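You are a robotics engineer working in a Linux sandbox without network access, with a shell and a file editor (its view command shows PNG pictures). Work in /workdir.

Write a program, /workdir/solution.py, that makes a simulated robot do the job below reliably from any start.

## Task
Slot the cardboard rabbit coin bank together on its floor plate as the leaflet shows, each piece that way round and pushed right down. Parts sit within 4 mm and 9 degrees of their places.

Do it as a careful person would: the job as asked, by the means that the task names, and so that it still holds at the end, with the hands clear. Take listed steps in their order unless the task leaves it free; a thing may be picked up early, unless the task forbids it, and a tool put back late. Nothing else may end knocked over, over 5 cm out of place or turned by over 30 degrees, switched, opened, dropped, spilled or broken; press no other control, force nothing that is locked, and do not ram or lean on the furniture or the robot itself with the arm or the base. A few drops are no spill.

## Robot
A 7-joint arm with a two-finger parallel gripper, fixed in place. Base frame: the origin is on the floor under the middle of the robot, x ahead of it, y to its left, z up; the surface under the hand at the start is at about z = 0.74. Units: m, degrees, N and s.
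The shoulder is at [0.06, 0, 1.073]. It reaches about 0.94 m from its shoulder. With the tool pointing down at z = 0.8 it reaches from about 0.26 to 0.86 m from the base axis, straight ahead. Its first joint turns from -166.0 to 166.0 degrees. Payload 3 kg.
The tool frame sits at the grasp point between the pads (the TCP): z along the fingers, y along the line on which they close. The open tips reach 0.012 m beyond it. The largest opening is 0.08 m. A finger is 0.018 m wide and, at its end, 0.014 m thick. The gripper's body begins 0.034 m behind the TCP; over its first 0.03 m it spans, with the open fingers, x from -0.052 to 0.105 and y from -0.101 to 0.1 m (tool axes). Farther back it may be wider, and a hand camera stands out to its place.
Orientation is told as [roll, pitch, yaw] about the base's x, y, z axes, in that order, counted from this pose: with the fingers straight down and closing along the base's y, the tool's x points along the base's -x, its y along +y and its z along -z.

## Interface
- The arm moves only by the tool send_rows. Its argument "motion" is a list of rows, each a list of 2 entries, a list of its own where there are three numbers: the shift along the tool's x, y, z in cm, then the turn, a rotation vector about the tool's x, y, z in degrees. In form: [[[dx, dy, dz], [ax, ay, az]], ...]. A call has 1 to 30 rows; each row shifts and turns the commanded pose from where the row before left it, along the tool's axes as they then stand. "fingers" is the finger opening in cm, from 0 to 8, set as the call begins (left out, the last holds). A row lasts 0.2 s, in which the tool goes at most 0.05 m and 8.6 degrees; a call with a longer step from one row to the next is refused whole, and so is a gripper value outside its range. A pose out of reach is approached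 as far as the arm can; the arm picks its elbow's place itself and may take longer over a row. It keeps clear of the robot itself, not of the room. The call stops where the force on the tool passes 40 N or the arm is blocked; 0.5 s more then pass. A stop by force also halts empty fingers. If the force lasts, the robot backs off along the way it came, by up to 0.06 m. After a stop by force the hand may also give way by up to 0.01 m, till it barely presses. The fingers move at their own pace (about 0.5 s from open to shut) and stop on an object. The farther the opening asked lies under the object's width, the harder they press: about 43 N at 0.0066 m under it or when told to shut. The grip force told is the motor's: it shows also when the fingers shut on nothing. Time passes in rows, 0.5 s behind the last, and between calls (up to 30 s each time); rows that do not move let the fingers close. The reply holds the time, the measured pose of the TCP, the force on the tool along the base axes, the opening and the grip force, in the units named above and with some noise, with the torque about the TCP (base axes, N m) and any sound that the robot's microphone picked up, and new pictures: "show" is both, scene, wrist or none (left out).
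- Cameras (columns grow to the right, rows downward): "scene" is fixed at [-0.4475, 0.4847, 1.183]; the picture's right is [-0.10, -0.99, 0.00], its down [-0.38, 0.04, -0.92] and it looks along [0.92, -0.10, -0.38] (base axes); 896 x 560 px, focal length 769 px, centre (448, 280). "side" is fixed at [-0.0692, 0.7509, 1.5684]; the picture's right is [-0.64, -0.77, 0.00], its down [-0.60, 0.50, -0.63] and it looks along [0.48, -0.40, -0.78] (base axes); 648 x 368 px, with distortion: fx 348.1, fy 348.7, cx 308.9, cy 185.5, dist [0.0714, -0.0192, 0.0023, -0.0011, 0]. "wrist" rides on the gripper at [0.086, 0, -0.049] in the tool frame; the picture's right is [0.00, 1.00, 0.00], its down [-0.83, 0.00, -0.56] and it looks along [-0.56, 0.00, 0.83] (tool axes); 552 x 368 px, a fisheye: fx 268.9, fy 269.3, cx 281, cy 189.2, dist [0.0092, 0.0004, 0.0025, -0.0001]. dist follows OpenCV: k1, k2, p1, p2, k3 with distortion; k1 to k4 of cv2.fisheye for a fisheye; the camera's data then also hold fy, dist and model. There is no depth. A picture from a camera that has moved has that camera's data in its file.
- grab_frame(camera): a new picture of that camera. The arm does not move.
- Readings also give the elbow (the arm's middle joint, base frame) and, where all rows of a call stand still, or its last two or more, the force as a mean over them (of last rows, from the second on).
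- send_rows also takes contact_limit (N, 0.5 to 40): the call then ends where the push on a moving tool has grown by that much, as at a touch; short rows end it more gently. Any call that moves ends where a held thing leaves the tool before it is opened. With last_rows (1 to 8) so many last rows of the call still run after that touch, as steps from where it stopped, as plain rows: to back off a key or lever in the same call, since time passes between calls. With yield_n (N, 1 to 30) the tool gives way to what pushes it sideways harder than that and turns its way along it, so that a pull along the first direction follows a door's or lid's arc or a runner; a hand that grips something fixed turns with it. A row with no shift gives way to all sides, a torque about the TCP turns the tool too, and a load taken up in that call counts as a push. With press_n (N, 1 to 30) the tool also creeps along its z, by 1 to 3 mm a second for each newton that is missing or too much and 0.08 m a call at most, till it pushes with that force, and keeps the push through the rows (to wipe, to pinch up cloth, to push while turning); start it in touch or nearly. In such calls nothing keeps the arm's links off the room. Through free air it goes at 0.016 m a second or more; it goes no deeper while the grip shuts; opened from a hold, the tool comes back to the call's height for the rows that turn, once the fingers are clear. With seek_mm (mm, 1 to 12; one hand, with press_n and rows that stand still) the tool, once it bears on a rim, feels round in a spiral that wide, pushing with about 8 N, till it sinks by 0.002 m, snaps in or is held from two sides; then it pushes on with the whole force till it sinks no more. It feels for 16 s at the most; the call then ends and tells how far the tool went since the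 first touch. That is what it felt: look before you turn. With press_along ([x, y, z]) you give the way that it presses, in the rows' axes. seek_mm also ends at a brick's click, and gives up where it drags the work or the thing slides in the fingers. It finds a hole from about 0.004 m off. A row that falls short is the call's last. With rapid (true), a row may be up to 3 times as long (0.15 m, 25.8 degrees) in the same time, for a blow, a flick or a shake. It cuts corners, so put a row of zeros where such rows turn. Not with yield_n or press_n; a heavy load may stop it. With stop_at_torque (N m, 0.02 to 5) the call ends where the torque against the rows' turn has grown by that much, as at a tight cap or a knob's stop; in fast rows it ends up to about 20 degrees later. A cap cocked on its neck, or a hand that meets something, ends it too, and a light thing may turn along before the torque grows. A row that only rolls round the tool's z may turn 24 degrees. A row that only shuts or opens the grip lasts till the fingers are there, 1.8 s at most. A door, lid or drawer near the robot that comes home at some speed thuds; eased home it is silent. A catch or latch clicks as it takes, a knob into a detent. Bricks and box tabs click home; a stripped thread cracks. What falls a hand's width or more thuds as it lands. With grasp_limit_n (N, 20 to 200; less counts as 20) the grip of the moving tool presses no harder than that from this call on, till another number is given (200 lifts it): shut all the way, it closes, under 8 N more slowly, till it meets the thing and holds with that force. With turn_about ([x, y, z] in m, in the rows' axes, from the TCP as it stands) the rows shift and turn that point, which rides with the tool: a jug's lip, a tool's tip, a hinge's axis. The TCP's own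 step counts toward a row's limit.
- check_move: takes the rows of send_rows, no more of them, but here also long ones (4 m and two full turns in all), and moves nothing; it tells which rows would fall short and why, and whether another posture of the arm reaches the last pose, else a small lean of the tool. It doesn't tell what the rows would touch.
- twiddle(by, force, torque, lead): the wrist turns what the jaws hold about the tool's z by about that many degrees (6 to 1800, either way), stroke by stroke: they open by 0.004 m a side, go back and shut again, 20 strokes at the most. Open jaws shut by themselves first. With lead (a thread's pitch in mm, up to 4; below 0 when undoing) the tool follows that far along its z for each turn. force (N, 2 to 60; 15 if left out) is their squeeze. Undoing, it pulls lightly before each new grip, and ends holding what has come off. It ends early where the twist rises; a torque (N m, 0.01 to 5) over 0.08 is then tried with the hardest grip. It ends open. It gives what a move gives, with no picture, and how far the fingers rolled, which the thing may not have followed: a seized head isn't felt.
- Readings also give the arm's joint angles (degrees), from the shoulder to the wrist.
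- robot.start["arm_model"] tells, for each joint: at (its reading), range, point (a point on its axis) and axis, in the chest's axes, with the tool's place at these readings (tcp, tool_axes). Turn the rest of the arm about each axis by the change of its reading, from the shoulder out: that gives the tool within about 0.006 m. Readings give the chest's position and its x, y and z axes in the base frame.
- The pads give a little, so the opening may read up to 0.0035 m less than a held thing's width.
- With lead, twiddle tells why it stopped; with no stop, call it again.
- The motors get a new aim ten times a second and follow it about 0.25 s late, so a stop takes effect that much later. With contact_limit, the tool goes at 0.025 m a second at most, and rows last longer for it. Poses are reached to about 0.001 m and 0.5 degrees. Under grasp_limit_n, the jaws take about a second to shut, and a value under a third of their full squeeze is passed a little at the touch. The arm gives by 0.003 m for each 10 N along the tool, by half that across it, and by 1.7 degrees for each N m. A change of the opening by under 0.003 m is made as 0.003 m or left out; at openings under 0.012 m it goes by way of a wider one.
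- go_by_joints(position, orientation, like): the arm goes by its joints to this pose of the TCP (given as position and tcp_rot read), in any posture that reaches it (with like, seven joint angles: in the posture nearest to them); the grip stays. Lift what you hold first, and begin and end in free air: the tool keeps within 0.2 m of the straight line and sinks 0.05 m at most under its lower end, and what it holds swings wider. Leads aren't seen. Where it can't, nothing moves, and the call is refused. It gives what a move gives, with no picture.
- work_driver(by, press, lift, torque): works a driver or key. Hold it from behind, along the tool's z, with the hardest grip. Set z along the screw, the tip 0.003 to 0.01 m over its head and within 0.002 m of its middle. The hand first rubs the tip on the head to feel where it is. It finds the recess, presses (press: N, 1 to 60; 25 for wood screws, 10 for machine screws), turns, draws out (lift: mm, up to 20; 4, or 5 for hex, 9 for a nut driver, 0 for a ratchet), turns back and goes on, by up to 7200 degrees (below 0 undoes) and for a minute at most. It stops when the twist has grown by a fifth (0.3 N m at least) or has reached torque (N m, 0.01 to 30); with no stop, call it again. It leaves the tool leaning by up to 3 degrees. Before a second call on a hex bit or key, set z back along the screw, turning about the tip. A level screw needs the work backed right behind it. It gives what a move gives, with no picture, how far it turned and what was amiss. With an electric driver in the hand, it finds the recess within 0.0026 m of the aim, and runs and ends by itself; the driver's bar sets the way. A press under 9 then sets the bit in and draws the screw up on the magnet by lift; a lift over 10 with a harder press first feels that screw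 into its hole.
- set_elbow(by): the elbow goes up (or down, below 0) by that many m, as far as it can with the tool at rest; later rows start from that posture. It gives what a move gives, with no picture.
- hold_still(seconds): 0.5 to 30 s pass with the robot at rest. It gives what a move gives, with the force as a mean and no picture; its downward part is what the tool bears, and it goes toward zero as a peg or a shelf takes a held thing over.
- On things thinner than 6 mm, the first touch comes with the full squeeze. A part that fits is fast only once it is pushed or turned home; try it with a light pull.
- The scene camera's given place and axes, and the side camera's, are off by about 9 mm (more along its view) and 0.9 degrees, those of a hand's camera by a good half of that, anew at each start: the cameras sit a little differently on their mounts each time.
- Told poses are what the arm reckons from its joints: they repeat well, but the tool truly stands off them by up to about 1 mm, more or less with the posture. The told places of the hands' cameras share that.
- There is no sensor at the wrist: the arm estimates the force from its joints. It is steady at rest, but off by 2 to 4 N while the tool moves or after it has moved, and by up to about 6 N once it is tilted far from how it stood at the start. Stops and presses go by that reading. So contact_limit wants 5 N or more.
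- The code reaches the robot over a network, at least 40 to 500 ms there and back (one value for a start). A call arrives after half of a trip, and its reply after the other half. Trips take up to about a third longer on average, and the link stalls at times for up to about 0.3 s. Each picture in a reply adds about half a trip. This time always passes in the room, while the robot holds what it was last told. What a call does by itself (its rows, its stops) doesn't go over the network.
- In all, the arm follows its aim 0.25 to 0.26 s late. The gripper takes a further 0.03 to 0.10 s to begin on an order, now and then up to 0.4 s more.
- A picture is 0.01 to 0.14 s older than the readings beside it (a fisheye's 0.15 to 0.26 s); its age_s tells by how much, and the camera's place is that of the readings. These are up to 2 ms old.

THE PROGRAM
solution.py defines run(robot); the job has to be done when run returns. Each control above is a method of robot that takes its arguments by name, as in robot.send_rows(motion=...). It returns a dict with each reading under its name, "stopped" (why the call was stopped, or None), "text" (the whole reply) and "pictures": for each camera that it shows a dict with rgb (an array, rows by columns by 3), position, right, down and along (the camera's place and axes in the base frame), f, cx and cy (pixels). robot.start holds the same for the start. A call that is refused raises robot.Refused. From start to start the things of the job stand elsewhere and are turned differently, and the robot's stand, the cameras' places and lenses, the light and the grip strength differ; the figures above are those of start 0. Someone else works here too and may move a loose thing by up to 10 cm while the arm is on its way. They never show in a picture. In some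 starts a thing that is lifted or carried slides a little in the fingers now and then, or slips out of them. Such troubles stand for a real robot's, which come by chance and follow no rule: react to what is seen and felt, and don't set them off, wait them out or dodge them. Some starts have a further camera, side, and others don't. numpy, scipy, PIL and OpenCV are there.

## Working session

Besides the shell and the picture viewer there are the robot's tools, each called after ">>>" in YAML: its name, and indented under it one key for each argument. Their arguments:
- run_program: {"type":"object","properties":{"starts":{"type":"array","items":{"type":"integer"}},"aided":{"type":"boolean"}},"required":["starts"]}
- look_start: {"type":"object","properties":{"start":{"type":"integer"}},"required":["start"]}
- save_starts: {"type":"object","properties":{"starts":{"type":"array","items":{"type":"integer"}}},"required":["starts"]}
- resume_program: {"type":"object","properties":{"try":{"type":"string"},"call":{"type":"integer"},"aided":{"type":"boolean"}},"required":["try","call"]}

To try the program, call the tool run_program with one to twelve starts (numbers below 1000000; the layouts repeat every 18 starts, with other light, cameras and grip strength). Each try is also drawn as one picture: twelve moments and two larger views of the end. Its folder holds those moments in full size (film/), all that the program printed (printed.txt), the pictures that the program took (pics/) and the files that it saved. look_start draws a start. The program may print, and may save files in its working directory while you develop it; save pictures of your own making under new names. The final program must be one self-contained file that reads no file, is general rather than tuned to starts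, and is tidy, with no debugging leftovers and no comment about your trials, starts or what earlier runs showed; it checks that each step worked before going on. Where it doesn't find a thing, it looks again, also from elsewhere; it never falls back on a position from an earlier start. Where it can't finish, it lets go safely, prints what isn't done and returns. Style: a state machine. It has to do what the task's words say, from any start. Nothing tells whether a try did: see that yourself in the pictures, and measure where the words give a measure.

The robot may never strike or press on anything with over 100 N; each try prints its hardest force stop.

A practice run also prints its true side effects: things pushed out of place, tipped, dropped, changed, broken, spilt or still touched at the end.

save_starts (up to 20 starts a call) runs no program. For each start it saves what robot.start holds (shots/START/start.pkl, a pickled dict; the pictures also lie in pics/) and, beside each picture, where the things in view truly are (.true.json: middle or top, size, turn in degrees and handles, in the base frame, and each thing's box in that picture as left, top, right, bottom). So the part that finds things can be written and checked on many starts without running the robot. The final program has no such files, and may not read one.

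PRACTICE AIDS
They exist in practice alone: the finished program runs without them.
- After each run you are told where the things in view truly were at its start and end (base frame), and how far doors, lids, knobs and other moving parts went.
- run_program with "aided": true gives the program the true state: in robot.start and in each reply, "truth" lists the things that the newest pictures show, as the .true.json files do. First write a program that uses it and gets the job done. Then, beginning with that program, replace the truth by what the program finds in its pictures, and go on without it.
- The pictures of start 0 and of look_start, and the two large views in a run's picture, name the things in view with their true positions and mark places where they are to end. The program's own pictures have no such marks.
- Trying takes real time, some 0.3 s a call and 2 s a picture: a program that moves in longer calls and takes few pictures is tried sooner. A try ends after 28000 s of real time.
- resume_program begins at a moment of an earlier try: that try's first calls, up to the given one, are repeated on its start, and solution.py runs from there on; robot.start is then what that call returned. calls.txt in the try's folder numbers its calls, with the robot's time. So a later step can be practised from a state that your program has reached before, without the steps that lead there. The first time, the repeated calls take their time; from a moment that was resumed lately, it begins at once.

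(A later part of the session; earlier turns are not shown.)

```bash
cd /workdir && cat src/x_dev.py build_dev.sh dev.py fake.py; ls; ls runs
```

```text
import pickle,sys
np.set_printoptions(precision=1,suppress=True,linewidth=200)
SRC=[(-180,80,16),(-325,80,16),(185,80,16),(325,80,16),(165,-80,10),(-160,-80,16),(-160,-160,10),(-260,-160,10),(160,-160,10),(250,-160,10),(-290,-80,10),(-175,0,20),(-300,0,16),(290,-80,10),(185,0,16),(270,0,16)]
def rest(k,i):
    u,v,h=SRC[i]
    if k is BACK: return shift(u,v,12)@turn(x=-90)
    if k is EAR: return shift(u-11.7,v,25)@turn(y=14.7)
    o=k.corners; return shift(u-(o[:,0].min()+o[:,0].max())/2,v,2-o[:,1].min())
class Dev(Job):
    def __init__(s,robot):
        super().__init__(robot); s.log=[]; s.lines=[]; s.state='start'; s.count={}
        send=s.arm.send
        def logged(rows,**o):
            if s.state in('carry',) and o.get('show')=='wrist': o['show']='both'
            r=send(rows,**o); R=s.arm.reading
            s.say('   call',len(rows),o,'t',R['time_s'],'F',R['wrist_force'],'w',R['gripper_width'],R['grasp_force'],'j',R['joint angles'],('STOP '+r) if r else '', R['text'].split('time_s')[0][:200] if not r else '')
            return r
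        s.arm.send=logged
    def say(s,*a): s.lines.append(' '.join(str(x) for x in a))
    def note(s,tag,a,b,q): s.say('  ',tag,untwist(inv(a)@b),round(float(q),2))
    def picture(s):
        v=super().picture(); R=s.arm.reading
        i=s.pieces.index(s.piece)-1 if s.piece else -1; key='%d %s'%(i,s.state); n=s.count[key]=s.count.get(key,-1)+1
        s.log.append(dict(tag=key+str(n),pic=R['pictures']['wrist'],scene=R['pictures'].get('scene'),tool=s.arm.pose,aim=s.arm.aim,opening=s.arm.opening,view=v,pred=v.pose,E=s.mount,joints=R['joint angles'],truth=R.get('truth'),hold=s.hold,grip=s.grip,time=R['time_s'],poses=[p.pose for p in s.pieces]))
        s.say('   pic',key+str(n),'off aim',untwist(inv(s.arm.aim)@s.arm.pose))
        return v
    def find_pieces(s,views):
        for i,p in enumerate(s.pieces[1:]):
            if not p.seated: p.pose=rest(p.kind,i)
        for i,p in enumerate(s.pieces[1:]):
            if p.seated: continue
            ly=p.kind is BACK
            P,q=fit_outline(views,p.kind,p.pose,LYING if ly else STANDING,s.bodies(p),0 if ly else 14); s.note('survey '+p.name,p.pose,P,q); p.pose=P
    def relocate(s):
        view=s.overview((0,-200,330),-90,(0,-60,0)); new=view.told@s.mount@inv(view.pose); print('  board moved',untwist(inv(s.board)@new)); s.board=new
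    def run(s):
        state=s.locate; fails=0
        while state:
            s.state=state.__name__; s.say('==',s.state,s.piece.name if s.piece else '')
            try: state=state()
            except Surprise as e:
                print('SURPRISE',s.state,s.piece.name if s.piece else '',str(e)[:100],'t',s.arm.reading['time_s'],'w',s.arm.opening); s.say('SURPRISE',e); fails+=1
                was=s.state; s.state='after'
                if fails>6 or s.piece is None: return
                held=s.hold is not None and s.arm.opening>s.piece.kind.span-3.6
                if not held: s.hold=None; s.go(fingers=s.wide/10)
                s.go((shift(z=s.piece.kind.entry+10)@s.aim,SLOW)); s.relocate()
                if held and was=='carry': 
                    s.state='carry'; s.look(*s.way_to(s.over_place(s.piece.kind.entry+10))); state=s.insert; continue
                if held:
                    home=s.piece.pose@inv(s.hold); s.look(*s.way_to(shift(z=30)@home)); s.go((home,CREEP),contact_limit=10); print('  reholstered at',s.here[2,3]-home[2,3]); s.go(fingers=s.wide/10); s.hold=None; s.go((shift(z=30)@s.aim,SLOW))
                key=s.piece.name; s.count[key]=s.count.get(key,0)+1
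                if was in('carry','verify') or s.count[key]>1:
                    for side in (-1,1): s.overview((200*side,-200,300),-90,(200*side,-40,0))
                    s.piece.seated=True; s.piece.pose=s.piece.seat
                    if s.piece.kind in (FLANK,CHEST): return
                state=s.choose
def run(robot):
    x=Dev(robot)
    try: x.run()
    finally:
        for l in x.log: l['pose']=l.pop('view').pose
        pickle.dump(x.log,open('log.pkl','wb')); open('log.txt','w').write('\n'.join(x.lines))
        print('E',untwist(x.mount),'drawn',round(x.drawn,1),'retries',sum(l.startswith('   insert') for l in x.lines)-sum(l.startswith('== insert') for l in x.lines))
cat src/a_head.py src/b_parts.py src/c_view.py src/d_arm.py src/e_fit.py src/f_find.py src/g_job.py src/x_dev.py > solution.py && python -c "import solution"
import pickle,glob,os
for f in sorted(glob.glob('/workdir/src/[a-r]_*.py')): exec(compile(open(f).read(),f,'exec'))
np.set_printoptions(precision=2,suppress=True,linewidth=200)
def load(run): return {l['tag']:l for l in pickle.load(open(f'/workdir/runs/{run}/log.pkl','rb'))}
def mkview(l,opening=None):
    v=View(l['pic'],l['tool'],l.get('opening',opening)); v.pose=l['pose']; v.raw=l['pic']['rgb']; return v
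def draw(v,bodies,others=(),floor=-1e9,z=4,half=70,label='',centre=None):
    c=v.project(apply(bodies[0][1],bodies[0][0].rim.mean(0))) if centre is None else np.array(centre)
    M=np.array([[z,0,z*(half-c[0])],[0,z,z*(half-c[1])]]); im=cv2.warpAffine(v.raw,M,(2*half*z,)*2,flags=cv2.INTER_CUBIC)
    im=(255*(im/255.)**0.7).astype(np.uint8)
    for kind,pose in bodies:
        p,px,t,n=silhouette(v,kind,pose,[o for o in others if o[1] is not pose],floor)
        if not len(p): continue
        off,cl=find_edges(v,px,t,n,1.5)
        for q,o,k in zip(px,off,cl): cv2.circle(im,tuple(np.int32((q-c+half)*z*16)),20,(0,255,0) if k>CLEAR_EDGE and abs(o)<0.8 else (255,0,0),-1,cv2.LINE_AA,4)
    cv2.putText(im,label,(5,18),0,0.55,(255,255,0),1); return im
def sheet(ims,name,cols=4):
    ims=list(ims)
    while len(ims)%cols: ims.append(ims[0]*0)
    cv2.imwrite('/workdir/v/'+name,np.vstack([np.hstack(ims[i:i+cols]) for i in range(0,len(ims),cols)])[:,:,::-1])
SRC=[(-180,80,16),(-325,80,16),(185,80,16),(325,80,16),(165,-80,10),(-160,-80,16),(-160,-160,10),(-260,-160,10),(160,-160,10),(250,-160,10),(-290,-80,10),(-175,0,20),(-300,0,16),(290,-80,10),(185,0,16),(270,0,16)]
KIT=leaflet()[1:]
def rest(i):
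    k=KIT[i].kind; u,v,h=SRC[i]
    if k is BACK: return shift(u,v,12)@turn(x=-90)
    if k is EAR: return shift(u-11.7,v,25)@turn(y=14.7)
    o=k.corners; return shift(u-(o[:,0].min()+o[:,0].max())/2,v,2-o[:,1].min())
"""A kinematic stand-in for the robot: catches plain coding errors and reach problems."""
import pickle,numpy as np,sys
import solution as S
from scipy.spatial.transform import Rotation
class Fake:
    class Refused(Exception): pass
    def __init__(s,n):
        s.start=pickle.load(open(f'/workdir/shots/{n}/start.pkl','rb')); s.arm=S.Arm(s); s.pose=s.arm.pose; s.w=.08; s.t=0; s.cam=S.inv(s.pose)@S.View(s.start['pictures']['wrist']).told; s.worst={}
    def reply(s):
        c=s.pose@s.cam; p=dict(s.start['pictures']['wrist'],position=c[:3,3]/1000,right=c[:3,0],down=c[:3,1],along=c[:3,2])
        q,room=s.arm.posture(s.pose); job=s.job; key=(job.piece.name if job.piece else '',job.state)
        if room<8 or q[1]<0: s.worst[key]=(round(room),round(q[1]))
        return dict(s.start,position=(s.pose[:3,3]/1000).tolist(),tcp_rot=Rotation.from_matrix((s.pose@S.FINGERS_DOWN)[:3,:3]).as_euler('xyz',degrees=True).tolist(),gripper_width=s.w,time_s=s.t,pictures={'wrist':p},text='',stopped=None,**{'joint angles':q.tolist()})
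    def send_rows(s,motion,fingers=None,**o):
        assert 1<=len(motion)<=30
        for d,a in motion:
            assert np.linalg.norm(d)<=5 and np.linalg.norm(a)<=8.6,(d,a); s.pose=s.pose@S.twist(np.r_[10*np.array(d),a]); s.t+=.2
            if 'press_n' in o: s.job.true=S.shift(*s.pose[:3,:3]@(10*np.array(d)))@s.job.true
        if fingers is not None: assert 0<=fingers<=8; s.w=fingers/100 if fingers else (s.job.piece.kind.span-.5)/1000
        s.t+=.8; return s.reply()
    def go_by_joints(s,**o): return s.reply()
real=S.find_board
for n in map(int,sys.argv[1:]):
    r=Fake(n); j=r.job=S.Dev(r); j.true=None
    def find(v):
        if j.true is None: ok=real(v); j.true=v.told@S.inv(v.pose); S.fit_grid=find; return ok
        v.pose=S.inv(j.true)@v.told; return True
    grid=S.fit_grid; S.find_board=find; S.fit_outline=lambda v,k,g,*a,**kw:(g,1.0)
    j.run(); S.fit_grid=grid
    print(n,'t',round(r.t),'pics',len(j.log),'drawn',round(j.drawn),r.worst)
ba.py
base_explore.py
build_dev.sh
dev.py
f2.py
faces.py
faces_scene.pkl
fake.py
fit003.pkl
geom.py
grid0.py
gridfit.py
lib.py
ov1.py
ov2.py
pics
plan0.py
plan1.py
plan2.py
reach.py
runs
scene3.pkl
sheet.py
shots
show.py
show2.py
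show3.py
show4.py
solution.py
src
start0
t_board.py
t_find.py
t_fit.py
t_fit2.py
t_ik.py
t_plate.py
v
002_start0
003_start0
004_start3
005_start0
006_start1
006_start15
006_start2
006_start4
006_start5
006_start6
```

>>> run_program:
  starts: [1,4,6]
  aided: true

```text
start 1: the program ran to its end; ended at 593 s after 268 calls; force stops 0; side effects: none; picture: runs/007_start1/film.png
truly, at the start (base frame, m): rabbit flank middle [0.412, 0.667, 0.789], turned -45.0 degrees; rabbit flank middle [0.309, 0.77, 0.789], turned -45.0 degrees; rabbit chest middle [0.67, 0.409, 0.804], turned -45.0 degrees; rabbit rump middle [0.769, 0.31, 0.797], turned -45.0 degrees; hind foot middle [0.256, 0.484, 0.763], turned -45.0 degrees; hind foot middle [0.185, 0.554, 0.763], turned -45.0 degrees; rabbit tail middle [0.313, 0.54, 0.771], turned -45.0 degrees; front paw middle [0.482, 0.257, 0.768], turned -45.0 degrees; front paw middle [0.546, 0.194, 0.768], turned -45.0 degrees; rabbit carrot middle [0.221, 0.632, 0.763], turned -45.0 degrees; rabbit muzzle middle [0.358, 0.608, 0.788], turned -45.0 degrees; rabbit face middle [0.27, 0.696, 0.783], turned -45.0 degrees; whisker piece middle [0.631, 0.222, 0.765], turned -45.0 degrees; rabbit ear middle [0.613, 0.353, 0.793], turned -45.0 degrees; rabbit ear middle [0.673, 0.293, 0.793], turned -45.0 degrees; slotted rabbit back middle [0.542, 0.31, 0.759], turned -45.0 degrees
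truly, at the end (base frame, m): rabbit flank middle [0.505, 0.498, 0.788], turned -45.0 degrees; rabbit flank middle [0.467, 0.459, 0.788], turned -45.0 degrees; rabbit chest middle [0.454, 0.51, 0.81], turned -135.0 degrees; rabbit rump middle [0.509, 0.456, 0.803], turned -135.0 degrees; hind foot middle [0.48, 0.557, 0.769], turned -45.0 degrees; hind foot middle [0.407, 0.484, 0.769], turned -46.0 degrees; rabbit tail middle [0.52, 0.445, 0.829], turned -45.0 degrees; front paw middle [0.47, 0.546, 0.802], turned -45.0 degrees; front paw middle [0.418, 0.494, 0.802], turned -45.0 degrees; rabbit carrot middle [0.436, 0.526, 0.812], turned 45.0 degrees; rabbit muzzle middle [0.441, 0.524, 0.849], turned -46.0 degrees; rabbit face middle [0.443, 0.521, 0.87], turned -135.0 degrees; whisker piece middle [0.426, 0.539, 0.853], turned -137.0 degrees; rabbit ear middle [0.458, 0.528, 0.915], turned -45.0 degrees; rabbit ear middle [0.434, 0.506, 0.915], turned -44.0 degrees; slotted rabbit back middle [0.481, 0.483, 0.823], turned 135.0 degrees
SURPRISE insert back blocked t 201.7 w 57.4
  board moved [ 0.4  2.5  5.   0.5 -0.4  0.1]
  reholstered at 1.327426878376901
E [ 0.1 -0.2 -6.8  0.5  0.5 -0.3] drawn 0.0 retries 17

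start 4: the program ran to its end; ended at 102 s after 42 calls; force stops 1, the hardest at 40 N; side effects: none; picture: runs/007_start4/film.png
truly, at the start (base frame, m): rabbit flank middle [0.447, 0.703, 0.789], turned -45.0 degrees; rabbit flank middle [0.344, 0.805, 0.789], turned -45.0 degrees; rabbit chest middle [0.705, 0.445, 0.804], turned -45.0 degrees; rabbit rump middle [0.804, 0.346, 0.797], turned -45.0 degrees; hind foot middle [0.291, 0.519, 0.763], turned -45.0 degrees; hind foot middle [0.221, 0.59, 0.763], turned -45.0 degrees; rabbit tail middle [0.348, 0.575, 0.771], turned -45.0 degrees; front paw middle [0.518, 0.293, 0.768], turned -45.0 degrees; front paw middle [0.581, 0.229, 0.768], turned -45.0 degrees; rabbit carrot middle [0.256, 0.667, 0.763], turned -45.0 degrees; rabbit muzzle middle [0.394, 0.643, 0.788], turned -45.0 degrees; rabbit face middle [0.305, 0.731, 0.783], turned -45.0 degrees; whisker piece middle [0.666, 0.257, 0.765], turned -45.0 degrees; rabbit ear middle [0.648, 0.388, 0.793], turned -45.0 degrees; rabbit ear middle [0.708, 0.328, 0.793], turned -45.0 degrees; slotted rabbit back middle [0.578, 0.346, 0.759], turned -45.0 degrees
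truly, at the end (base frame, m): rabbit flank middle [0.54, 0.533, 0.788], turned -45.0 degrees; rabbit flank middle [0.344, 0.805, 0.789], turned -45.0 degrees; rabbit chest middle [0.705, 0.445, 0.804], turned -45.0 degrees; rabbit rump middle [0.804, 0.346, 0.797], turned -45.0 degrees; hind foot middle [0.291, 0.519, 0.763], turned -45.0 degrees; hind foot middle [0.22, 0.589, 0.763], turned -45.0 degrees; rabbit tail middle [0.348, 0.575, 0.771], turned -45.0 degrees; front paw middle [0.517, 0.293, 0.768], turned -45.0 degrees; front paw middle [0.581, 0.229, 0.768], turned -45.0 degrees; rabbit carrot middle [0.256, 0.667, 0.763], turned -45.0 degrees; rabbit muzzle middle [0.394, 0.643, 0.788], turned -45.0 degrees; rabbit face middle [0.305, 0.731, 0.783], turned -45.0 degrees; whisker piece middle [0.666, 0.257, 0.765], turned -45.0 degrees; rabbit ear middle [0.648, 0.388, 0.793], turned -45.0 degrees; rabbit ear middle [0.708, 0.328, 0.793], turned -45.0 degrees; slotted rabbit back middle [0.578, 0.346, 0.759], turned -45.0 degrees
SURPRISE grasp near flank not in the fingers t 74.5 w 0.0
  board moved [-0.3  0.3 -1.4  0.   0.1  0.1]
SURPRISE grasp near flank not in the fingers t 89.5 w 0.0
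  board moved [-0.1  0.1 -1.4 -0.1 -0.   0.1]
E [ 2.4 -0.3 -1.6 -0.1 -0.   0. ] drawn 1.8 retries 0

start 6: the program ran to its end; ended at 646 s after 334 calls; force stops 1, the hardest at 40 N; side effects: none; picture: runs/007_start6/film.png
truly, at the start (base frame, m): rabbit flank middle [0.447, 0.632, 0.789], turned -45.0 degrees; rabbit flank middle [0.344, 0.735, 0.789], turned -45.0 degrees; rabbit chest middle [0.705, 0.374, 0.804], turned -45.0 degrees; rabbit rump middle [0.804, 0.275, 0.797], turned -45.0 degrees; hind foot middle [0.291, 0.448, 0.763], turned -45.0 degrees; hind foot middle [0.221, 0.519, 0.763], turned -45.0 degrees; rabbit tail middle [0.348, 0.505, 0.771], turned -45.0 degrees; front paw middle [0.518, 0.222, 0.768], turned -45.0 degrees; front paw middle [0.581, 0.158, 0.768], turned -45.0 degrees; rabbit carrot middle [0.256, 0.597, 0.763], turned -45.0 degrees; rabbit muzzle middle [0.394, 0.572, 0.788], turned -45.0 degrees; rabbit face middle [0.305, 0.66, 0.783], turned -45.0 degrees; whisker piece middle [0.666, 0.187, 0.765], turned -45.0 degrees; rabbit ear middle [0.648, 0.318, 0.793], turned -45.0 degrees; rabbit ear middle [0.708, 0.257, 0.793], turned -45.0 degrees; slotted rabbit back middle [0.578, 0.275, 0.759], turned -45.0 degrees
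truly, at the end (base frame, m): rabbit flank middle [0.541, 0.462, 0.788], turned -45.0 degrees; rabbit flank middle [0.503, 0.424, 0.788], turned -45.0 degrees; rabbit chest middle [0.491, 0.474, 0.81], turned -135.0 degrees; rabbit rump middle [0.545, 0.421, 0.803], turned -135.0 degrees; hind foot middle [0.517, 0.522, 0.769], turned -45.0 degrees; hind foot middle [0.443, 0.448, 0.769], turned -45.0 degrees; rabbit tail middle [0.556, 0.409, 0.83], turned -45.0 degrees; front paw middle [0.506, 0.511, 0.802], turned -45.0 degrees; front paw middle [0.454, 0.459, 0.802], turned -45.0 degrees; rabbit carrot middle [0.472, 0.491, 0.812], turned 45.0 degrees; rabbit muzzle middle [0.477, 0.488, 0.849], turned -45.0 degrees; rabbit face middle [0.479, 0.485, 0.87], turned -135.0 degrees; whisker piece middle [0.462, 0.503, 0.853], turned -137.0 degrees; rabbit ear middle [0.493, 0.493, 0.916], turned -42.0 degrees; rabbit ear middle [0.47, 0.47, 0.915], turned -45.0 degrees; slotted rabbit back middle [0.518, 0.447, 0.823], turned 135.0 degrees
SURPRISE insert back blocked t 201.0 w 57.1
  board moved [ 1.4  1.  -0.4  0.1  0.1 -0.4]
  reholstered at 0.6919717049958862
SURPRISE insert far foot blocked t 336.0 w 3.3
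  board moved [ 0.8  1.2  1.1  0.  -0.1  0.1]
  reholstered at 1.4904008375923112
SURPRISE grasp far paw stopped in row 1: the force on the tool passed its limit at 40 N (the readings are from after the st t 412.3 w 5.3
  board moved [-1.   0.2  0.   0.   0.1  0.3]
SURPRISE inspect carrot not where it was t 479.2 w 15.2
  board moved [ 0.6  1.   1.3 -0.  -0.  -0. ]
E [ -0.8   0.3 -19.4   0.1   0.1   0.1] drawn 0.0 retries 30
```

```bash
cd /workdir && grep -v "   call\|   pic\|verify " runs/007_start1/log.txt | cut -c1-170 | head -150
```

```text
== locate 
== calibrate 
== draw_nearer 
== survey 
   survey far flank [-0.3 -0.2 -0.2  0.1  0.3 -0.1] 0.7
   survey near flank [-0.4 -0.1 -0.1  0.2  0.1 -0. ] 0.73
   survey chest [ 0.3 -0.  -0.2 -0.1  0.1  0.4] 0.64
   survey rump [ 0.7  0.  -0.1  0.1  0.1  0. ] 0.7
   survey back [ 0.3 -0.5 -0.1  0.1 -0.   0.2] 0.85
   survey tail [-0.  -0.2  0.1  0.1 -0.5 -0. ] 0.44
   survey far foot [-0.8 -0.1  0.1  0.   0.6  0.1] 0.56
   survey near foot [-0.9 -0.1  0.1 -0.   0.5  0.1] 0.44
   survey far paw [ 0.   0.1 -0.1 -0.1 -0.7 -0.1] 0.84
   survey near paw [-0.2  0.1 -0.1 -0.1 -0.3 -0. ] 0.7
   survey carrot [-0.4 -0.3 -0.   0.1 -1.2 -0.1] 0.45
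   survey muzzle [-0.4 -0.2 -0.  -0.2 -0.  -0. ] 0.62
   survey face [-0.2  0.2 -0.   0.  -0.1  0.2] 0.63
   survey whiskers [ 0.1 -0.1  0.   0.   0.1  0.1] 0.48
   survey far ear [ 0.8 -0.1  0.   0.3  0.3  0.2] 0.75
   survey near ear [ 0.9 -0.2  0.   0.  -0.4  0.2] 0.72
== choose 
== inspect far flank
   inspect [ 0.1  0.2 -0.  -0.  -0.1 -0.2] 0.86
== grasp far flank
== carry far flank
== insert far flank
   insert [ 0.1  0.1  0.2 -0.  -0.1  0.1] -0.15
== release far flank
== choose far flank
== inspect near flank
   inspect [ 0.3  0.2 -0.1  0.  -0.1 -0.2] 0.86
== grasp near flank
== carry near flank
== insert near flank
   insert [-0.  -0.2 -0.1  0.1 -0.   0.2] 0.15
== release near flank
== choose near flank
== inspect chest
   inspect [-0.4 -0.  -0.1  0.1  0.  -0.3] 0.79
== grasp chest
== carry chest
== insert chest
   insert [ 0.5 -0.5 -0.1  0.3  0.   0.2] 0.08
== release chest
== choose chest
== inspect rump
   inspect [-0.5  0.  -0.1  0.1 -0.3 -0.3] 0.73
== grasp rump
== carry rump
== insert rump
   insert [-0.1 -0.1  0.  -0.4  0.2 -0.4] -0.0
== release rump
== choose rump
== inspect back
   inspect [ 0.1 -0.1  0.1 -0.  -0.   0. ] 0.84
== grasp back
== carry back
== insert back
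   insert [ 0.4 -0.3 -7.7  0.4 -0.1 -0.1] 7.69
   insert [-0.3 -0.3 -7.8  0.3  0.2 -0.1] 7.79
   insert [ 0.2  0.5 -7.7 -0.2  0.  -0.1] 7.68
   insert [-0.2 -0.4 -7.8  0.1  0.2  0.3] 7.8
   insert [ 1.   0.2 -7.8 -0.1 -0.2 -0.1] 7.78
   insert [-0.4  0.1 -7.7  0.3  0.2 -0.1] 7.69
   insert [-0.1 -0.3 -8.1 -0.4 -0.2 -0. ] 8.08
   insert [-0.1  0.8 -7.8 -0.   0.1 -0.1] 7.81
   insert [ 0.6 -0.6 -7.7  0.2  0.2  0.3] 7.67
   insert [-0.9 -0.6 -7.9 -0.  -0.5 -0.1] 7.89
   insert [ 1.   1.3 -7.9 -0.  -0.2 -0. ] 7.88
SURPRISE blocked
== choose back
== inspect back
   inspect [-0.5 -0.1 -0.5 -0.   0.3 -0.1] 0.85
== grasp back
== carry back
== insert back
   insert [-0.7 -1.4 -0.5  0.2  0.2  0.3] 0.52
== release back
== choose back
== inspect tail
   inspect [-0.2  0.  -0.   0.   0.4  0.1] 0.6
== grasp tail
== carry tail
== insert tail
   insert [ 0.4  0.  -0.  -0.  -0.3  0.3] 0.22
== release tail
== choose tail
== inspect far foot
   inspect [-0.1 -0.2  0.   0.   0.5  0.1] 0.7
== grasp far foot
== carry far foot
== insert far foot
   insert [  6.   -0.5 -11.4   0.    0.4   0. ] 12.85
   insert [  6.7  -0.1 -11.2   0.2   0.    0.2] 13.05
   insert [-0.1  0.2 -0.6 -0.3 -0.1 -0.1] 0.44
== release far foot
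== choose far foot
== inspect near foot
   inspect [-0.  -0.2  0.   0.   0.5  0.1] 0.78
== grasp near foot
== carry near foot
== insert near foot
   insert [-0.4 -1.3 -1.3  0.1  0.1 -0.1] 0.91
== release near foot
== choose near foot
== inspect far paw
   inspect [ 0.3  0.  -0.  -0.  -0.2  0. ] 0.72
== grasp far paw
== carry far paw
== insert far paw
   insert [-0.  -1.7 -0.1  0.3  0.4  0.1] 0.11
== release far paw
== choose far paw
== inspect near paw
   inspect [ 0.5  0.  -0.  -0.  -0.3 -0. ] 0.79
== grasp near paw
== carry near paw
== insert near paw
   insert [-0.2 -1.3  0.5  0.2  0.5 -0.1] -0.48
== release near paw
== choose near paw
== inspect carrot
   inspect [-0.2 -0.3  0.   0.   0.5  0.1] 0.66
== grasp carrot
== carry carrot
== insert carrot
   insert [ 1.3  0.2 -9.6  0.6 -0.4 -0.3] 9.45
   insert [ 3.1 -0.3 -8.9 -0.  -0.2  0. ] 9.46
   insert [ 3.1 -0.1 -9.  -0.  -0.2  0. ] 9.56
   insert [ 3.1  0.1 -8.8 -0.1  0.4 -0.1] 9.35
   insert [ 3.3  0.6 -6.  -0.2  0.6 -0.1] 6.76
== release carrot
== choose carrot
== inspect muzzle
   inspect [-0.   0.  -0.   0.1 -0.2 -0.1] 0.7
== grasp muzzle
== carry muzzle
== insert muzzle
   insert [ -0.9   0.7 -13.8  -0.8  -0.2  -0. ] 13.85
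   insert [ 0.6  0.1  1.4  0.3 -0.1 -0. ] -1.45
== release muzzle
== choose muzzle
== inspect face
   inspect [-0.1  0.1  0.   0.   0.   0. ] 0.71
== grasp face
== carry face
== insert face
   insert [ 0.7  0.4  0.8 -0.  -0.3 -0.1] -0.82
== release face
== choose face
```

View /workdir/runs/007_start1/film.png

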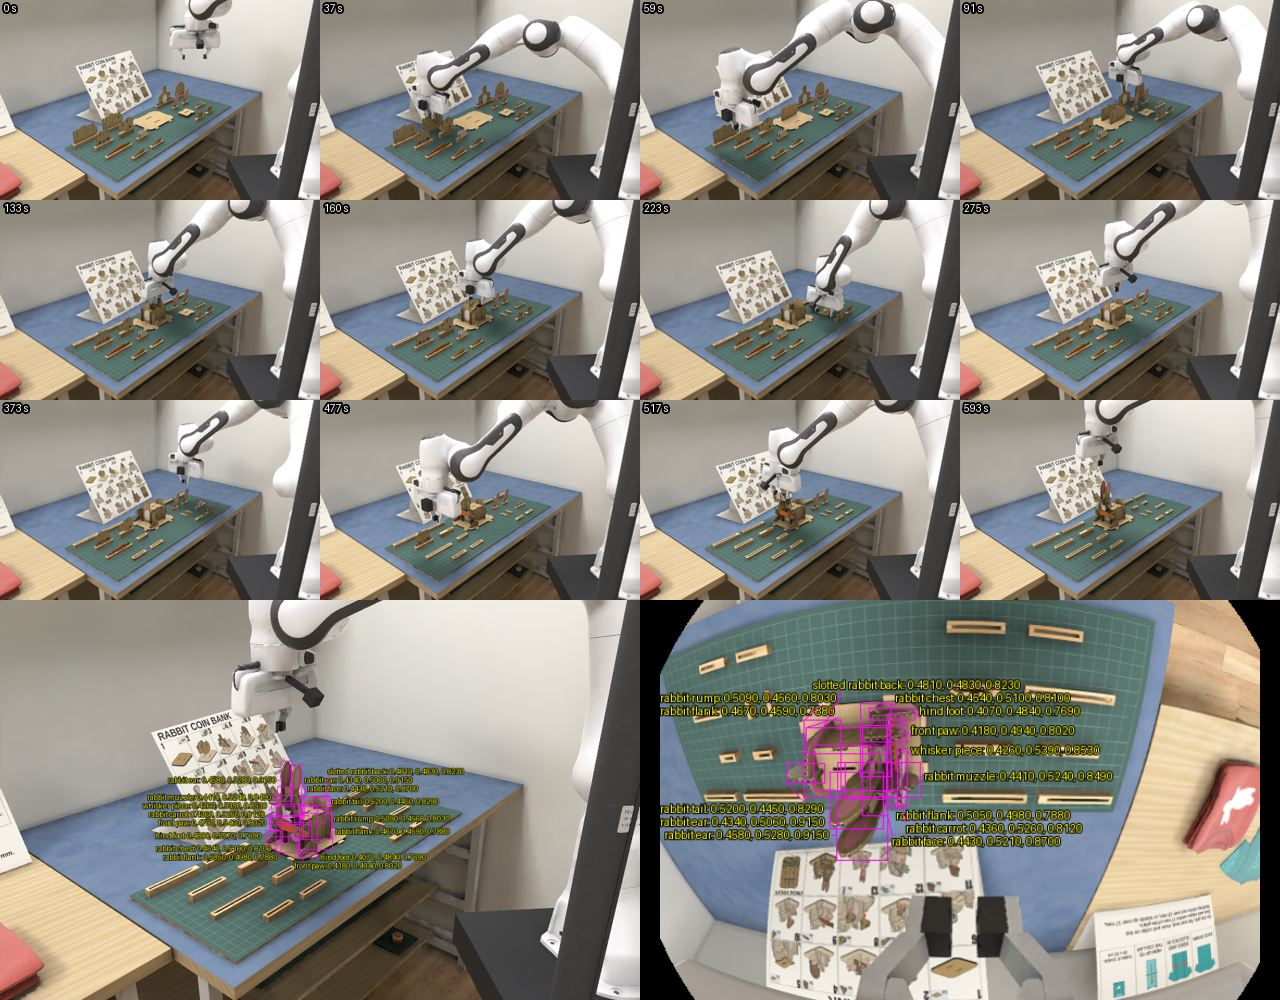

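```bash
cd /workdir && grep -v "   call\|   pic\|verify " runs/007_start1/log.txt | cut -c1-170 | tail -n +150; echo ------; grep  "insert \|SURP\|inspect \[" runs/007_start6/log.txt | cut -c1-200 | grep -v "   pic"
```

```text
== choose face
== inspect whiskers
   inspect [-0.3  0.   0.  -0.   0.1 -0. ] 0.47
== grasp whiskers
== carry whiskers
== insert whiskers
   insert [ 1.4 -0.1  1.1 -0.6  0.1  0.2] -1.15
== release whiskers
== choose whiskers
== inspect far ear
   inspect [ 0.2  0.2  0.  -0.1 -0.4  0. ] 0.75
== grasp far ear
== carry far ear
== insert far ear
   insert [-1.  -0.3  0.6 -0.1 -0.  -0.4] -0.59
== release far ear
== choose far ear
== inspect near ear
   inspect [ 0.2  0.2  0.  -0.1  0.1  0. ] 0.79
== grasp near ear
== carry near ear
== insert near ear
   insert [-1.1 -0.2  1.3  0.1 -0.4 -0.3] -1.3
== release near ear
== choose near ear
== push_back 
------
   inspect [-0.2  0.1 -0.   0.1 -0.1 -0.2] 0.88
== insert far flank
   insert [-0.4 -0.4 -7.9 -0.2 -0.1  0. ] 7.92
   insert [-0.3 -0.2 -7.6 -0.2 -0.1  0. ] 7.62
   insert [ 0.1  0.6 -8.   0.4  0.1  0. ] 8.01
   insert [ 0.2  0.1 -7.6 -0.3  0.   0. ] 7.62
   insert [-0.3 -0.4 -7.7  0.1 -0.3  0. ] 7.72
   insert [ 0.3  0.5 -0.1  0.1  0.  -0.1] 0.12
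   inspect [ 0.1  0.1 -0.   0.1 -0.3 -0.1] 0.91
== insert near flank
   insert [ 0.5 -1.3 -0.5 -0.2 -0.1 -0.3] 0.49
   inspect [-0.3 -0.1 -0.1  0.1  0.1 -0.1] 0.83
== insert chest
   insert [-1.7 -0.5 -0.8  0.1 -0.1 -0.1] 0.77
   inspect [-0.2 -0.1 -0.1  0.2 -0.4 -0.2] 0.74
== insert rump
   insert [-1.5 -0.6  0.3 -0.1  0.1 -0.1] -0.35
   inspect [ 0.4 -0.  -0.  -0.  -0.3  0.2] 0.96
== insert back
   insert [-1.1 -1.5 -4.6  0.1 -0.  -0. ] 4.61
   insert [-0.1  0.6 -4.7  0.1 -0.  -0. ] 4.71
   insert [ 0.8  0.4 -4.7  0.1 -0.  -0. ] 4.7
   insert [-0.4 -1.1 -4.4 -0.4  0.2 -0. ] 4.41
   insert [ 0.5  0.1 -4.7  0.  -0.1 -0. ] 4.71
   insert [-0.3  0.9 -4.   0.  -0.  -0. ] 4.01
   insert [-0.2 -0.8 -4.7  0.  -0.1 -0. ] 4.7
   insert [-0.   0.1 -3.8  0.  -0.  -0. ] 3.81
   insert [ 0.   1.3 -4.7  0.  -0.1 -0. ] 4.7
   insert [-0.2 -1.3 -4.6  0.  -0.1 -0. ] 4.6
   insert [ 0.8  0.3 -4.1  0.  -0.  -0. ] 4.11
SURPRISE blocked
   inspect [ 0.8 -0.1 -1.1 -0.   0.3  0. ] 0.98
== insert back
   insert [ 0.2 -0.3 -5.2  0.1  0.1  0.1] 5.21
   insert [-0.1  0.2 -4.7 -0.1 -0.1  0.1] 4.71
   insert [-0.2 -0.3 -4.6  0.1  0.3 -0.4] 4.61
   insert [ 0.2  0.1 -4.5  0.1  0.3 -0. ] 4.51
   insert [ 0.4  1.  -4.2 -0.2 -0.2 -0. ] 4.21
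   insert [-0.4  0.4  1.  -0.2 -0.2  0.1] -0.99
   inspect [ 0.1  0.2 -0.  -0.1  0.5  0.1] 0.58
== insert tail
   insert [-0.3  0.   0.2 -0.4 -0.3 -0.1] -0.33
   inspect [-0.3 -0.   0.   0.   0.4  0.1] 0.6
== insert far foot
   insert [  7.3  -1.1 -12.6   0.3   0.6   0.2] 14.56
   insert [  8.1   0.1 -12.7  -0.   -0.    0.1] 15.06
   insert [  7.   -0.  -13.1  -0.   -0.    0.1] 14.86
   insert [  7.7   0.3 -12.6   0.1  -0.    0.1] 14.76
   insert [  7.6   0.  -11.8  -0.1  -0.1   0.1] 14.06
   insert [  6.2  -0.3 -12.3   0.3   0.2  -0.2] 13.76
   insert [  7.5  -0.6 -12.4   0.    0.2  -0.2] 14.46
   insert [  6.9   0.9 -12.9  -0.4  -0.3   0.1] 14.66
   insert [  8.   -0.5 -12.    0.2   0.2  -0.2] 14.36
   insert [  7.   -0.5 -12.6   0.1  -0.    0.1] 14.46
   insert [  7.9   0.7 -12.    0.1  -0.    0.1] 14.36
SURPRISE blocked
   inspect [ 0.3  0.1 -0.  -0.   0.1  0. ] 0.6
== insert far foot
   insert [ 0.7 -0.6 -1.4  0.  -0.2  0.1] 1.54
   inspect [-0.7 -0.1  0.   0.   0.4  0.1] 0.6
== insert near foot
   insert [ 0.5  0.  -1.2 -0.2 -0.   0.1] 1.35
   inspect [ 0.3  0.2 -0.  -0.  -0.7 -0.1] 0.78
SURPRISE stopped in row 1: the force on the tool passed its limit at 40 N (the readings are from after the stop); the commanded pose is now the measured one
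   inspect [-0.   0.  -0.  -0.   0.2  0.1] 0.78
== insert far paw
   insert [ 0.6 -1.3 -0.1  0.3  0.1  0.4] 0.15
   inspect [ 0.5  0.2 -0.  -0.1 -0.5 -0. ] 0.79
== insert near paw
   insert [ 0.2 -0.9  0.5  0.2  0.4  0.1] -0.49
   inspect [ 0.1  0.4 -0.1 -0.1  0.1 -0. ] 0.34
SURPRISE not where it was
   inspect [ 0.2  0.3 -0.1 -0.1  0.5  0. ] 0.44
== insert carrot
   insert [ 1.   0.1 -6.9  0.2 -0.1  0.4] 6.79
   inspect [ 0.1 -0.1 -0.   0.1  0.1 -0.1] 0.75
== insert muzzle
   insert [ 0.2 -0.7 -0.3  0.   0.1  0.2] 0.25
   inspect [-0.2 -0.  -0.   0.1 -0.3  0. ] 0.8
== insert face
   insert [-0.3 -0.2  0.1  0.1  0.2  0.1] -0.08
   inspect [-0.3 -0.  -0.   0.  -0.2  0. ] 0.55
== insert whiskers
   insert [-1.1  0.2  0.9  0.1  0.1 -0.2] -0.88
   inspect [-0.1  0.1  0.  -0.   0.1 -0. ] 0.85
== insert far ear
   insert [ 0.7 -0.3  0.3  0.  -0.2 -0.1] -0.26
   inspect [-0.1  0.1  0.  -0.   0.1 -0. ] 0.82
== insert near ear
   insert [-0.1 -0.1  0.5 -0.2 -0.1 -0. ] -0.52
```

```bash
cd /workdir && sed -n 1,110p runs/007_start4/log.txt | cut -c1-260
```

```text
== locate 
== calibrate 
   call 5 {'show': 'wrist'} t 2.1 F [0.6, -0.4, 2.2] w 0.0801 0.1 j [37.0, 9.7, 9.0, 122.4, -1.9, 48.2, 62.0]  
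   pic -1 calibrate0 off aim [ 0.7  0.2  0.6 -0.1 -0.  -0.1]
   call 10 {'show': 'wrist'} t 5.3 F [-1.1, -0.9, 1.6] w 0.0801 0.1 j [35.6, 32.8, 16.1, 85.9, -5.9, 87.0, 7.6]  
   pic -1 calibrate1 off aim [ 0.3 -0.4 -0.2 -0.2 -0.  -0.2]
   call 6 {'show': 'wrist'} t 7.8 F [0.1, 0.4, 0.7] w 0.0801 0.1 j [31.5, 4.7, 17.8, 131.4, -3.4, 34.7, 6.6]  
   pic -1 calibrate2 off aim [-0.4 -0.4  0.1 -0.1 -0.2 -0.2]
   call 10 {'show': 'wrist'} t 11.0 F [-2.2, 0.1, 0.2] w 0.0801 0.1 j [29.9, 11.4, 23.5, 120.9, -6.1, 49.0, -48.1]  
   pic -1 calibrate3 off aim [-0.3  0.3  0.3 -0.   0.2 -0. ]
== draw_nearer 
   call 13 {'show': 'wrist', 'fingers': 8} t 14.9 F [-1.6, 1.8, 0.4] w 0.0801 0.0 j [39.7, 33.0, 8.9, 120.9, -10.9, 27.0, 12.0]  
   pic -1 draw_nearer0 off aim [ 0.5  0.1 -0.8  0.1  0.1 -0.1]
   call 8 {'show': 'none', 'contact_limit': 8} t 17.4 F [0.6, 0.4, 6.4] w 0.0799 0.0 j [40.3, 35.9, 8.2, 120.1, -11.6, 24.7, 12.5]  
   call 8 {'press_n': 22} t 19.8 F [-4.1, -4.9, 22.6] w 0.0801 0.0 j [40.2, 36.0, 8.2, 120.0, -11.6, 24.8, 12.5]  
   call 15 {'show': 'none', 'press_n': 22} t 22.3 F [-0.5, -1.2, 3.3] w 0.0801 0.1 j [40.5, 34.3, 7.8, 123.7, -12.0, 21.8, 13.4] STOP stopped in row 9: the force on the tool passed its limit at 40 N (the readings are from after the stop); the commanded pose is
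   call 4 {'show': 'none'} t 23.9 F [-1.0, 0.7, -1.3] w 0.0801 0.1 j [39.5, 30.0, 9.1, 125.2, -11.0, 24.5, 12.5]  
   call 6 {'show': 'wrist'} t 25.9 F [-1.7, 0.2, 0.8] w 0.0801 0.1 j [35.6, 14.3, 14.1, 114.7, -3.5, 57.7, 6.4]  
   pic -1 draw_nearer1 off aim [ 0.9  0.   0.5  0.   0.1 -0.2]
== survey 
   call 15 {'show': 'wrist'} t 30.2 F [-1.7, 1.1, 0.1] w 0.0801 0.0 j [28.8, 49.0, -3.7, 65.0, 9.7, 84.6, 78.8]  
   pic -1 survey0 off aim [ 0.2  0.   0.6 -0.1 -0.2 -0.2]
   call 15 {'show': 'wrist'} t 34.2 F [-1.1, 1.1, 1.7] w 0.0801 0.0 j [15.8, 14.7, 9.5, 120.8, -0.5, 38.5, -19.9]  
   pic -1 survey1 off aim [-0.6  0.2  0.5  0.2 -0.2 -0.1]
   call 12 {'show': 'wrist'} t 37.6 F [-0.7, 0.1, -1.3] w 0.0801 0.0 j [50.3, 21.0, 23.0, 112.7, -15.9, 43.2, 37.6]  
   pic -1 survey2 off aim [ 1.2  0.   0.9 -0.  -0.1 -0.2]
   call 15 {'show': 'wrist'} t 41.6 F [-0.6, 0.3, 1.2] w 0.0801 0.0 j [52.0, 53.9, 31.5, 63.3, -30.3, 85.4, -60.4]  
   pic -1 survey3 off aim [-0.4  0.9  0.9  0.  -0.1 -0.1]
   survey far flank [-0.  -0.1 -0.2  0.3 -0.1 -0.1] 0.83
   survey near flank [-0.1 -0.1 -0.1  0.2  0.1 -0.1] 0.87
   survey chest [ 0.3  0.  -0.1 -0.   0.   0.1] 0.73
   survey rump [ 0.2 -0.1 -0.   0.1  0.   0.1] 0.77
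   survey back [ 0.2 -0.5 -0.   0.   0.1  0.3] 0.9
   survey tail [ 1.  -0.3  0.   0.1 -0.1 -0.1] 0.51
   survey far foot [-0.6 -0.3  0.1  0.   0.7  0.1] 0.56
   survey near foot [-0.7 -0.2  0.1 -0.   0.5  0.2] 0.44
   survey far paw [-0.  -0.2  0.1  0.1  0.2 -0. ] 0.83
   survey near paw [-0.2 -0.2  0.   0.   0.2  0.1] 0.81
   survey carrot [ 0.1 -0.7  0.   0.1 -1.5  0.1] 0.43
   survey muzzle [-0.3 -0.3 -0.1 -0.  -0.3 -0.1] 0.68
   survey face [-0.1 -0.1  0.  -0.1  0.   0.1] 0.61
   survey whiskers [ 0.1 -0.2  0.   0.   0.1  0.1] 0.44
   survey far ear [0.9 0.1 0.  0.3 0.2 0.1] 0.72
   survey near ear [ 1.1  0.2  0.   0.3 -0.4  0.1] 0.73
== choose 
== inspect far flank
   call 4 {'show': 'wrist', 'fingers': 1.55} t 44.0 F [-0.6, 1.0, 0.3] w 0.0153 0.0 j [38.2, 43.0, 34.2, 92.4, -28.6, 53.3, -52.5]  
   pic 0 inspect0 off aim [ 0.1  0.7  0.2  0.1 -0.2 -0.1]
   inspect [-0.1  0.2 -0.  -0.1  0.1 -0.1] 0.89
== grasp far flank
   call 5 {'show': 'wrist'} t 45.9 F [-2.4, -0.2, 2.2] w 0.0153 0.0 j [36.7, 68.7, 38.7, 56.2, -18.6, 58.6, -73.6]  
   pic 0 grasp0 off aim [-0.1  1.3  0.5  0.1 -0.  -0.3]
   call 4 {'show': 'none', 'contact_limit': 10} t 47.9 F [-2.4, 0.8, 2.4] w 0.0153 0.2 j [37.3, 71.2, 38.0, 55.3, -18.9, 57.0, -74.2]  
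   call 1 {'show': 'wrist', 'fingers': 0, 'grasp_limit_n': 200} t 49.1 F [-1.2, 2.7, 1.8] w 0.0036 33.4 j [37.3, 71.1, 38.0, 55.4, -19.0, 56.8, -74.2]  
   pic 0 grasp1 off aim [-0.2  0.7  0.6  0.2 -0.1 -0.4]
== carry far flank
   call 18 {'show': 'both'} t 53.6 F [-0.8, 2.1, 0.3] w 0.0036 33.3 j [13.7, 55.5, 39.3, 84.5, -15.0, 50.2, -86.0]  
   pic 0 carry0 off aim [-0.1  1.   1.   0.1 -0.  -0.2]
== insert far flank
   call 1 {'show': 'none'} t 54.9 F [-0.6, 0.3, 1.3] w 0.0036 33.7 j [13.9, 56.1, 39.0, 84.3, -15.2, 49.7, -86.1]  
   call 5 {'show': 'none', 'contact_limit': 10} t 56.7 F [-1.8, -0.1, 6.1] w 0.0036 32.5 j [14.4, 57.2, 38.5, 83.8, -15.5, 49.1, -86.3]  
   insert [ 0.3  0.5 -0.1  0.1 -0.1 -0.1] -0.02
== release far flank
   call 1 {'show': 'none'} t 57.7 F [-0.9, 0.5, 2.7] w 0.0036 33.1 j [14.3, 57.2, 38.5, 83.9, -15.5, 49.1, -86.3]  
   call 1 {'show': 'none', 'fingers': 0.85} t 58.8 F [-1.0, 0.3, 1.7] w 0.0092 0.1 j [14.3, 57.2, 38.5, 83.9, -15.5, 49.1, -86.3]  
   call 4 {'show': 'none'} t 60.4 F [-1.5, 3.6, -0.1] w 0.0092 0.1 j [13.4, 54.3, 39.7, 84.7, -14.6, 51.2, -85.9]  
== verify far flank
   call 16 {'show': 'wrist'} t 64.4 F [-2.5, 2.8, -0.2] w 0.0092 0.0 j [23.9, 27.0, 16.1, 109.0, -10.2, 45.4, 0.5]  
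   pic 0 verify0 off aim [ 0.3 -0.7  0.2 -0.2  0.1 -0.1]
   call 6 {'show': 'wrist'} t 66.5 F [-0.1, 2.4, -0.2] w 0.0092 0.0 j [39.3, 29.3, 19.5, 106.1, -13.0, 46.8, 20.3]  
   pic 0 verify1 off aim [ 0.4 -0.1  0.9  0.  -0.1  0. ]
   verify far flank [ 0.2 -0.2  0.1  0.5  0.   0. ] 0.96
== choose far flank
== inspect near flank
   call 13 {'show': 'wrist', 'fingers': 1.55} t 70.2 F [-1.3, 0.7, 1.6] w 0.0151 0.0 j [54.8, 54.9, 33.2, 70.6, -30.1, 62.8, -44.9]  
   pic 1 inspect0 off aim [ 0.4  1.4  0.8  0.  -0.1 -0.1]
   inspect [ 0.1  0.2 -0.   0.  -0.  -0.1] 0.88
== grasp near flank
   call 5 {'show': 'wrist'} t 72.1 F [-0.5, -0.1, 2.5] w 0.0151 0.1 j [67.0, 77.8, 27.3, 23.7, -27.1, 80.8, -57.3]  
   pic 1 grasp0 off aim [-0.  0.  0.  0. -0. -0.]
   call 10 {'show': 'none', 'contact_limit': 10} t 73.3 F [-1.8, 0.8, 0.3] w 0.0151 0.1 j [66.6, 77.3, 27.1, 25.1, -26.8, 80.1, -57.2]  
   call 1 {'show': 'wrist', 'fingers': 0, 'grasp_limit_n': 200} t 74.5 F [-1.4, 0.2, 0.6] w 0.0 25.0 j [66.6, 77.3, 27.1, 25.1, -26.9, 80.1, -57.2]  
   pic 1 grasp1 off aim [0. 0. 0. 0. 0. 0.]
SURPRISE not in the fingers
   call 1 {'show': 'none', 'fingers': 1.55} t 75.8 F [-1.4, 0.2, 0.7] w 0.016 0.0 j [66.6, 77.3, 27.1, 25.1, -26.9, 80.1, -57.2]  
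   call 3 {'show': 'none'} t 77.2 F [-1.2, 1.0, -0.3] w 0.016 0.1 j [66.4, 75.3, 26.6, 26.2, -26.1, 80.9, -57.1]  
   call 14 {'show': 'wrist'} t 81.0 F [-0.8, 3.0, 2.2] w 0.016 0.1 j [26.1, 12.7, 24.4, 110.0, -5.0, 67.2, 7.7]  
   pic 1 after0 off aim [-0.  -0.2  0.8  0.  -0.3 -0. ]
== choose near flank
== inspect near flank
   call 14 {'show': 'wrist', 'fingers': 1.55} t 85.4 F [0.3, 0.8, 1.4] w 0.016 0.1 j [54.2, 55.6, 34.6, 70.0, -31.6, 63.6, -44.2]  
   pic 1 inspect1 off aim [-0.3  0.4  0.   0.  -0.1 -0.1]
   inspect [-0.   0.1 -0.   0.   0.1 -0. ] 0.93
== grasp near flank
   call 5 {'show': 'wrist'} t 87.2 F [-3.8, 0.0, 0.0] w 0.016 0.0 j [66.2, 77.4, 29.6, 24.9, -29.5, 80.5, -56.6]  
   pic 1 grasp2 off aim [-0.  0.  0. -0.  0.  0.]
   call 10 {'show': 'none', 'contact_limit': 10} t 88.3 F [-0.9, -0.2, 2.5] w 0.016 0.1 j [65.9, 77.0, 29.3, 25.7, -29.2, 80.1, -56.5]  
   call 1 {'show': 'wrist', 'fingers': 0, 'grasp_limit_n': 200} t 89.5 F [-0.9, -0.1, 2.5] w 0.0 25.6 j [65.9, 77.0, 29.3, 25.7, -29.2, 80.1, -56.5]  
   pic 1 grasp3 off aim [ 0. -0. -0.  0.  0.  0.]
SURPRISE not in the fingers
   call 1 {'show': 'none', 'fingers': 1.55} t 90.8 F [-0.9, 0.0, 2.5] w 0.016 0.0 j [65.9, 77.0, 29.3, 25.7, -29.2, 80.1, -56.5]  
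   call 3 {'show': 'none'} t 92.2 F [-2.2, 0.6, 2.0] w 0.016 0.1 j [65.9, 75.4, 28.9, 26.3, -28.5, 81.1, -56.5]  
   call 14 {'show': 'wrist'} t 96.0 F [-0.9, 2.0, 4.3] w 0.016 0.1 j [30.7, 12.3, 19.3, 110.1, -3.2, 67.2, 6.2]  
   pic 1 after1 off aim [ 0.7  0.3  1.1 -0.3  0.1 -0.2]
   call 6 {'show': 'wrist'} t 98.5 F [-0.8, 0.9, 1.1] w 0.016 0.0 j [44.7, 21.3, 25.3, 103.3, -8.0, 62.1, 27.7]  
   pic 1 after2 off aim [ 0.3  0.6  0.8  0.  -0.  -0.1]
   call 10 {'show': 'wrist'} t 102.0 F [-1.6, 0.7, 2.9] w 0.016 0.0 j [18.6, 15.6, 12.0, 109.8, -5.2, 59.9, -12.1]  
   pic 1 after3 off aim [ 0.4  0.1  2.  -0.1 -0.1 -0.1]
```

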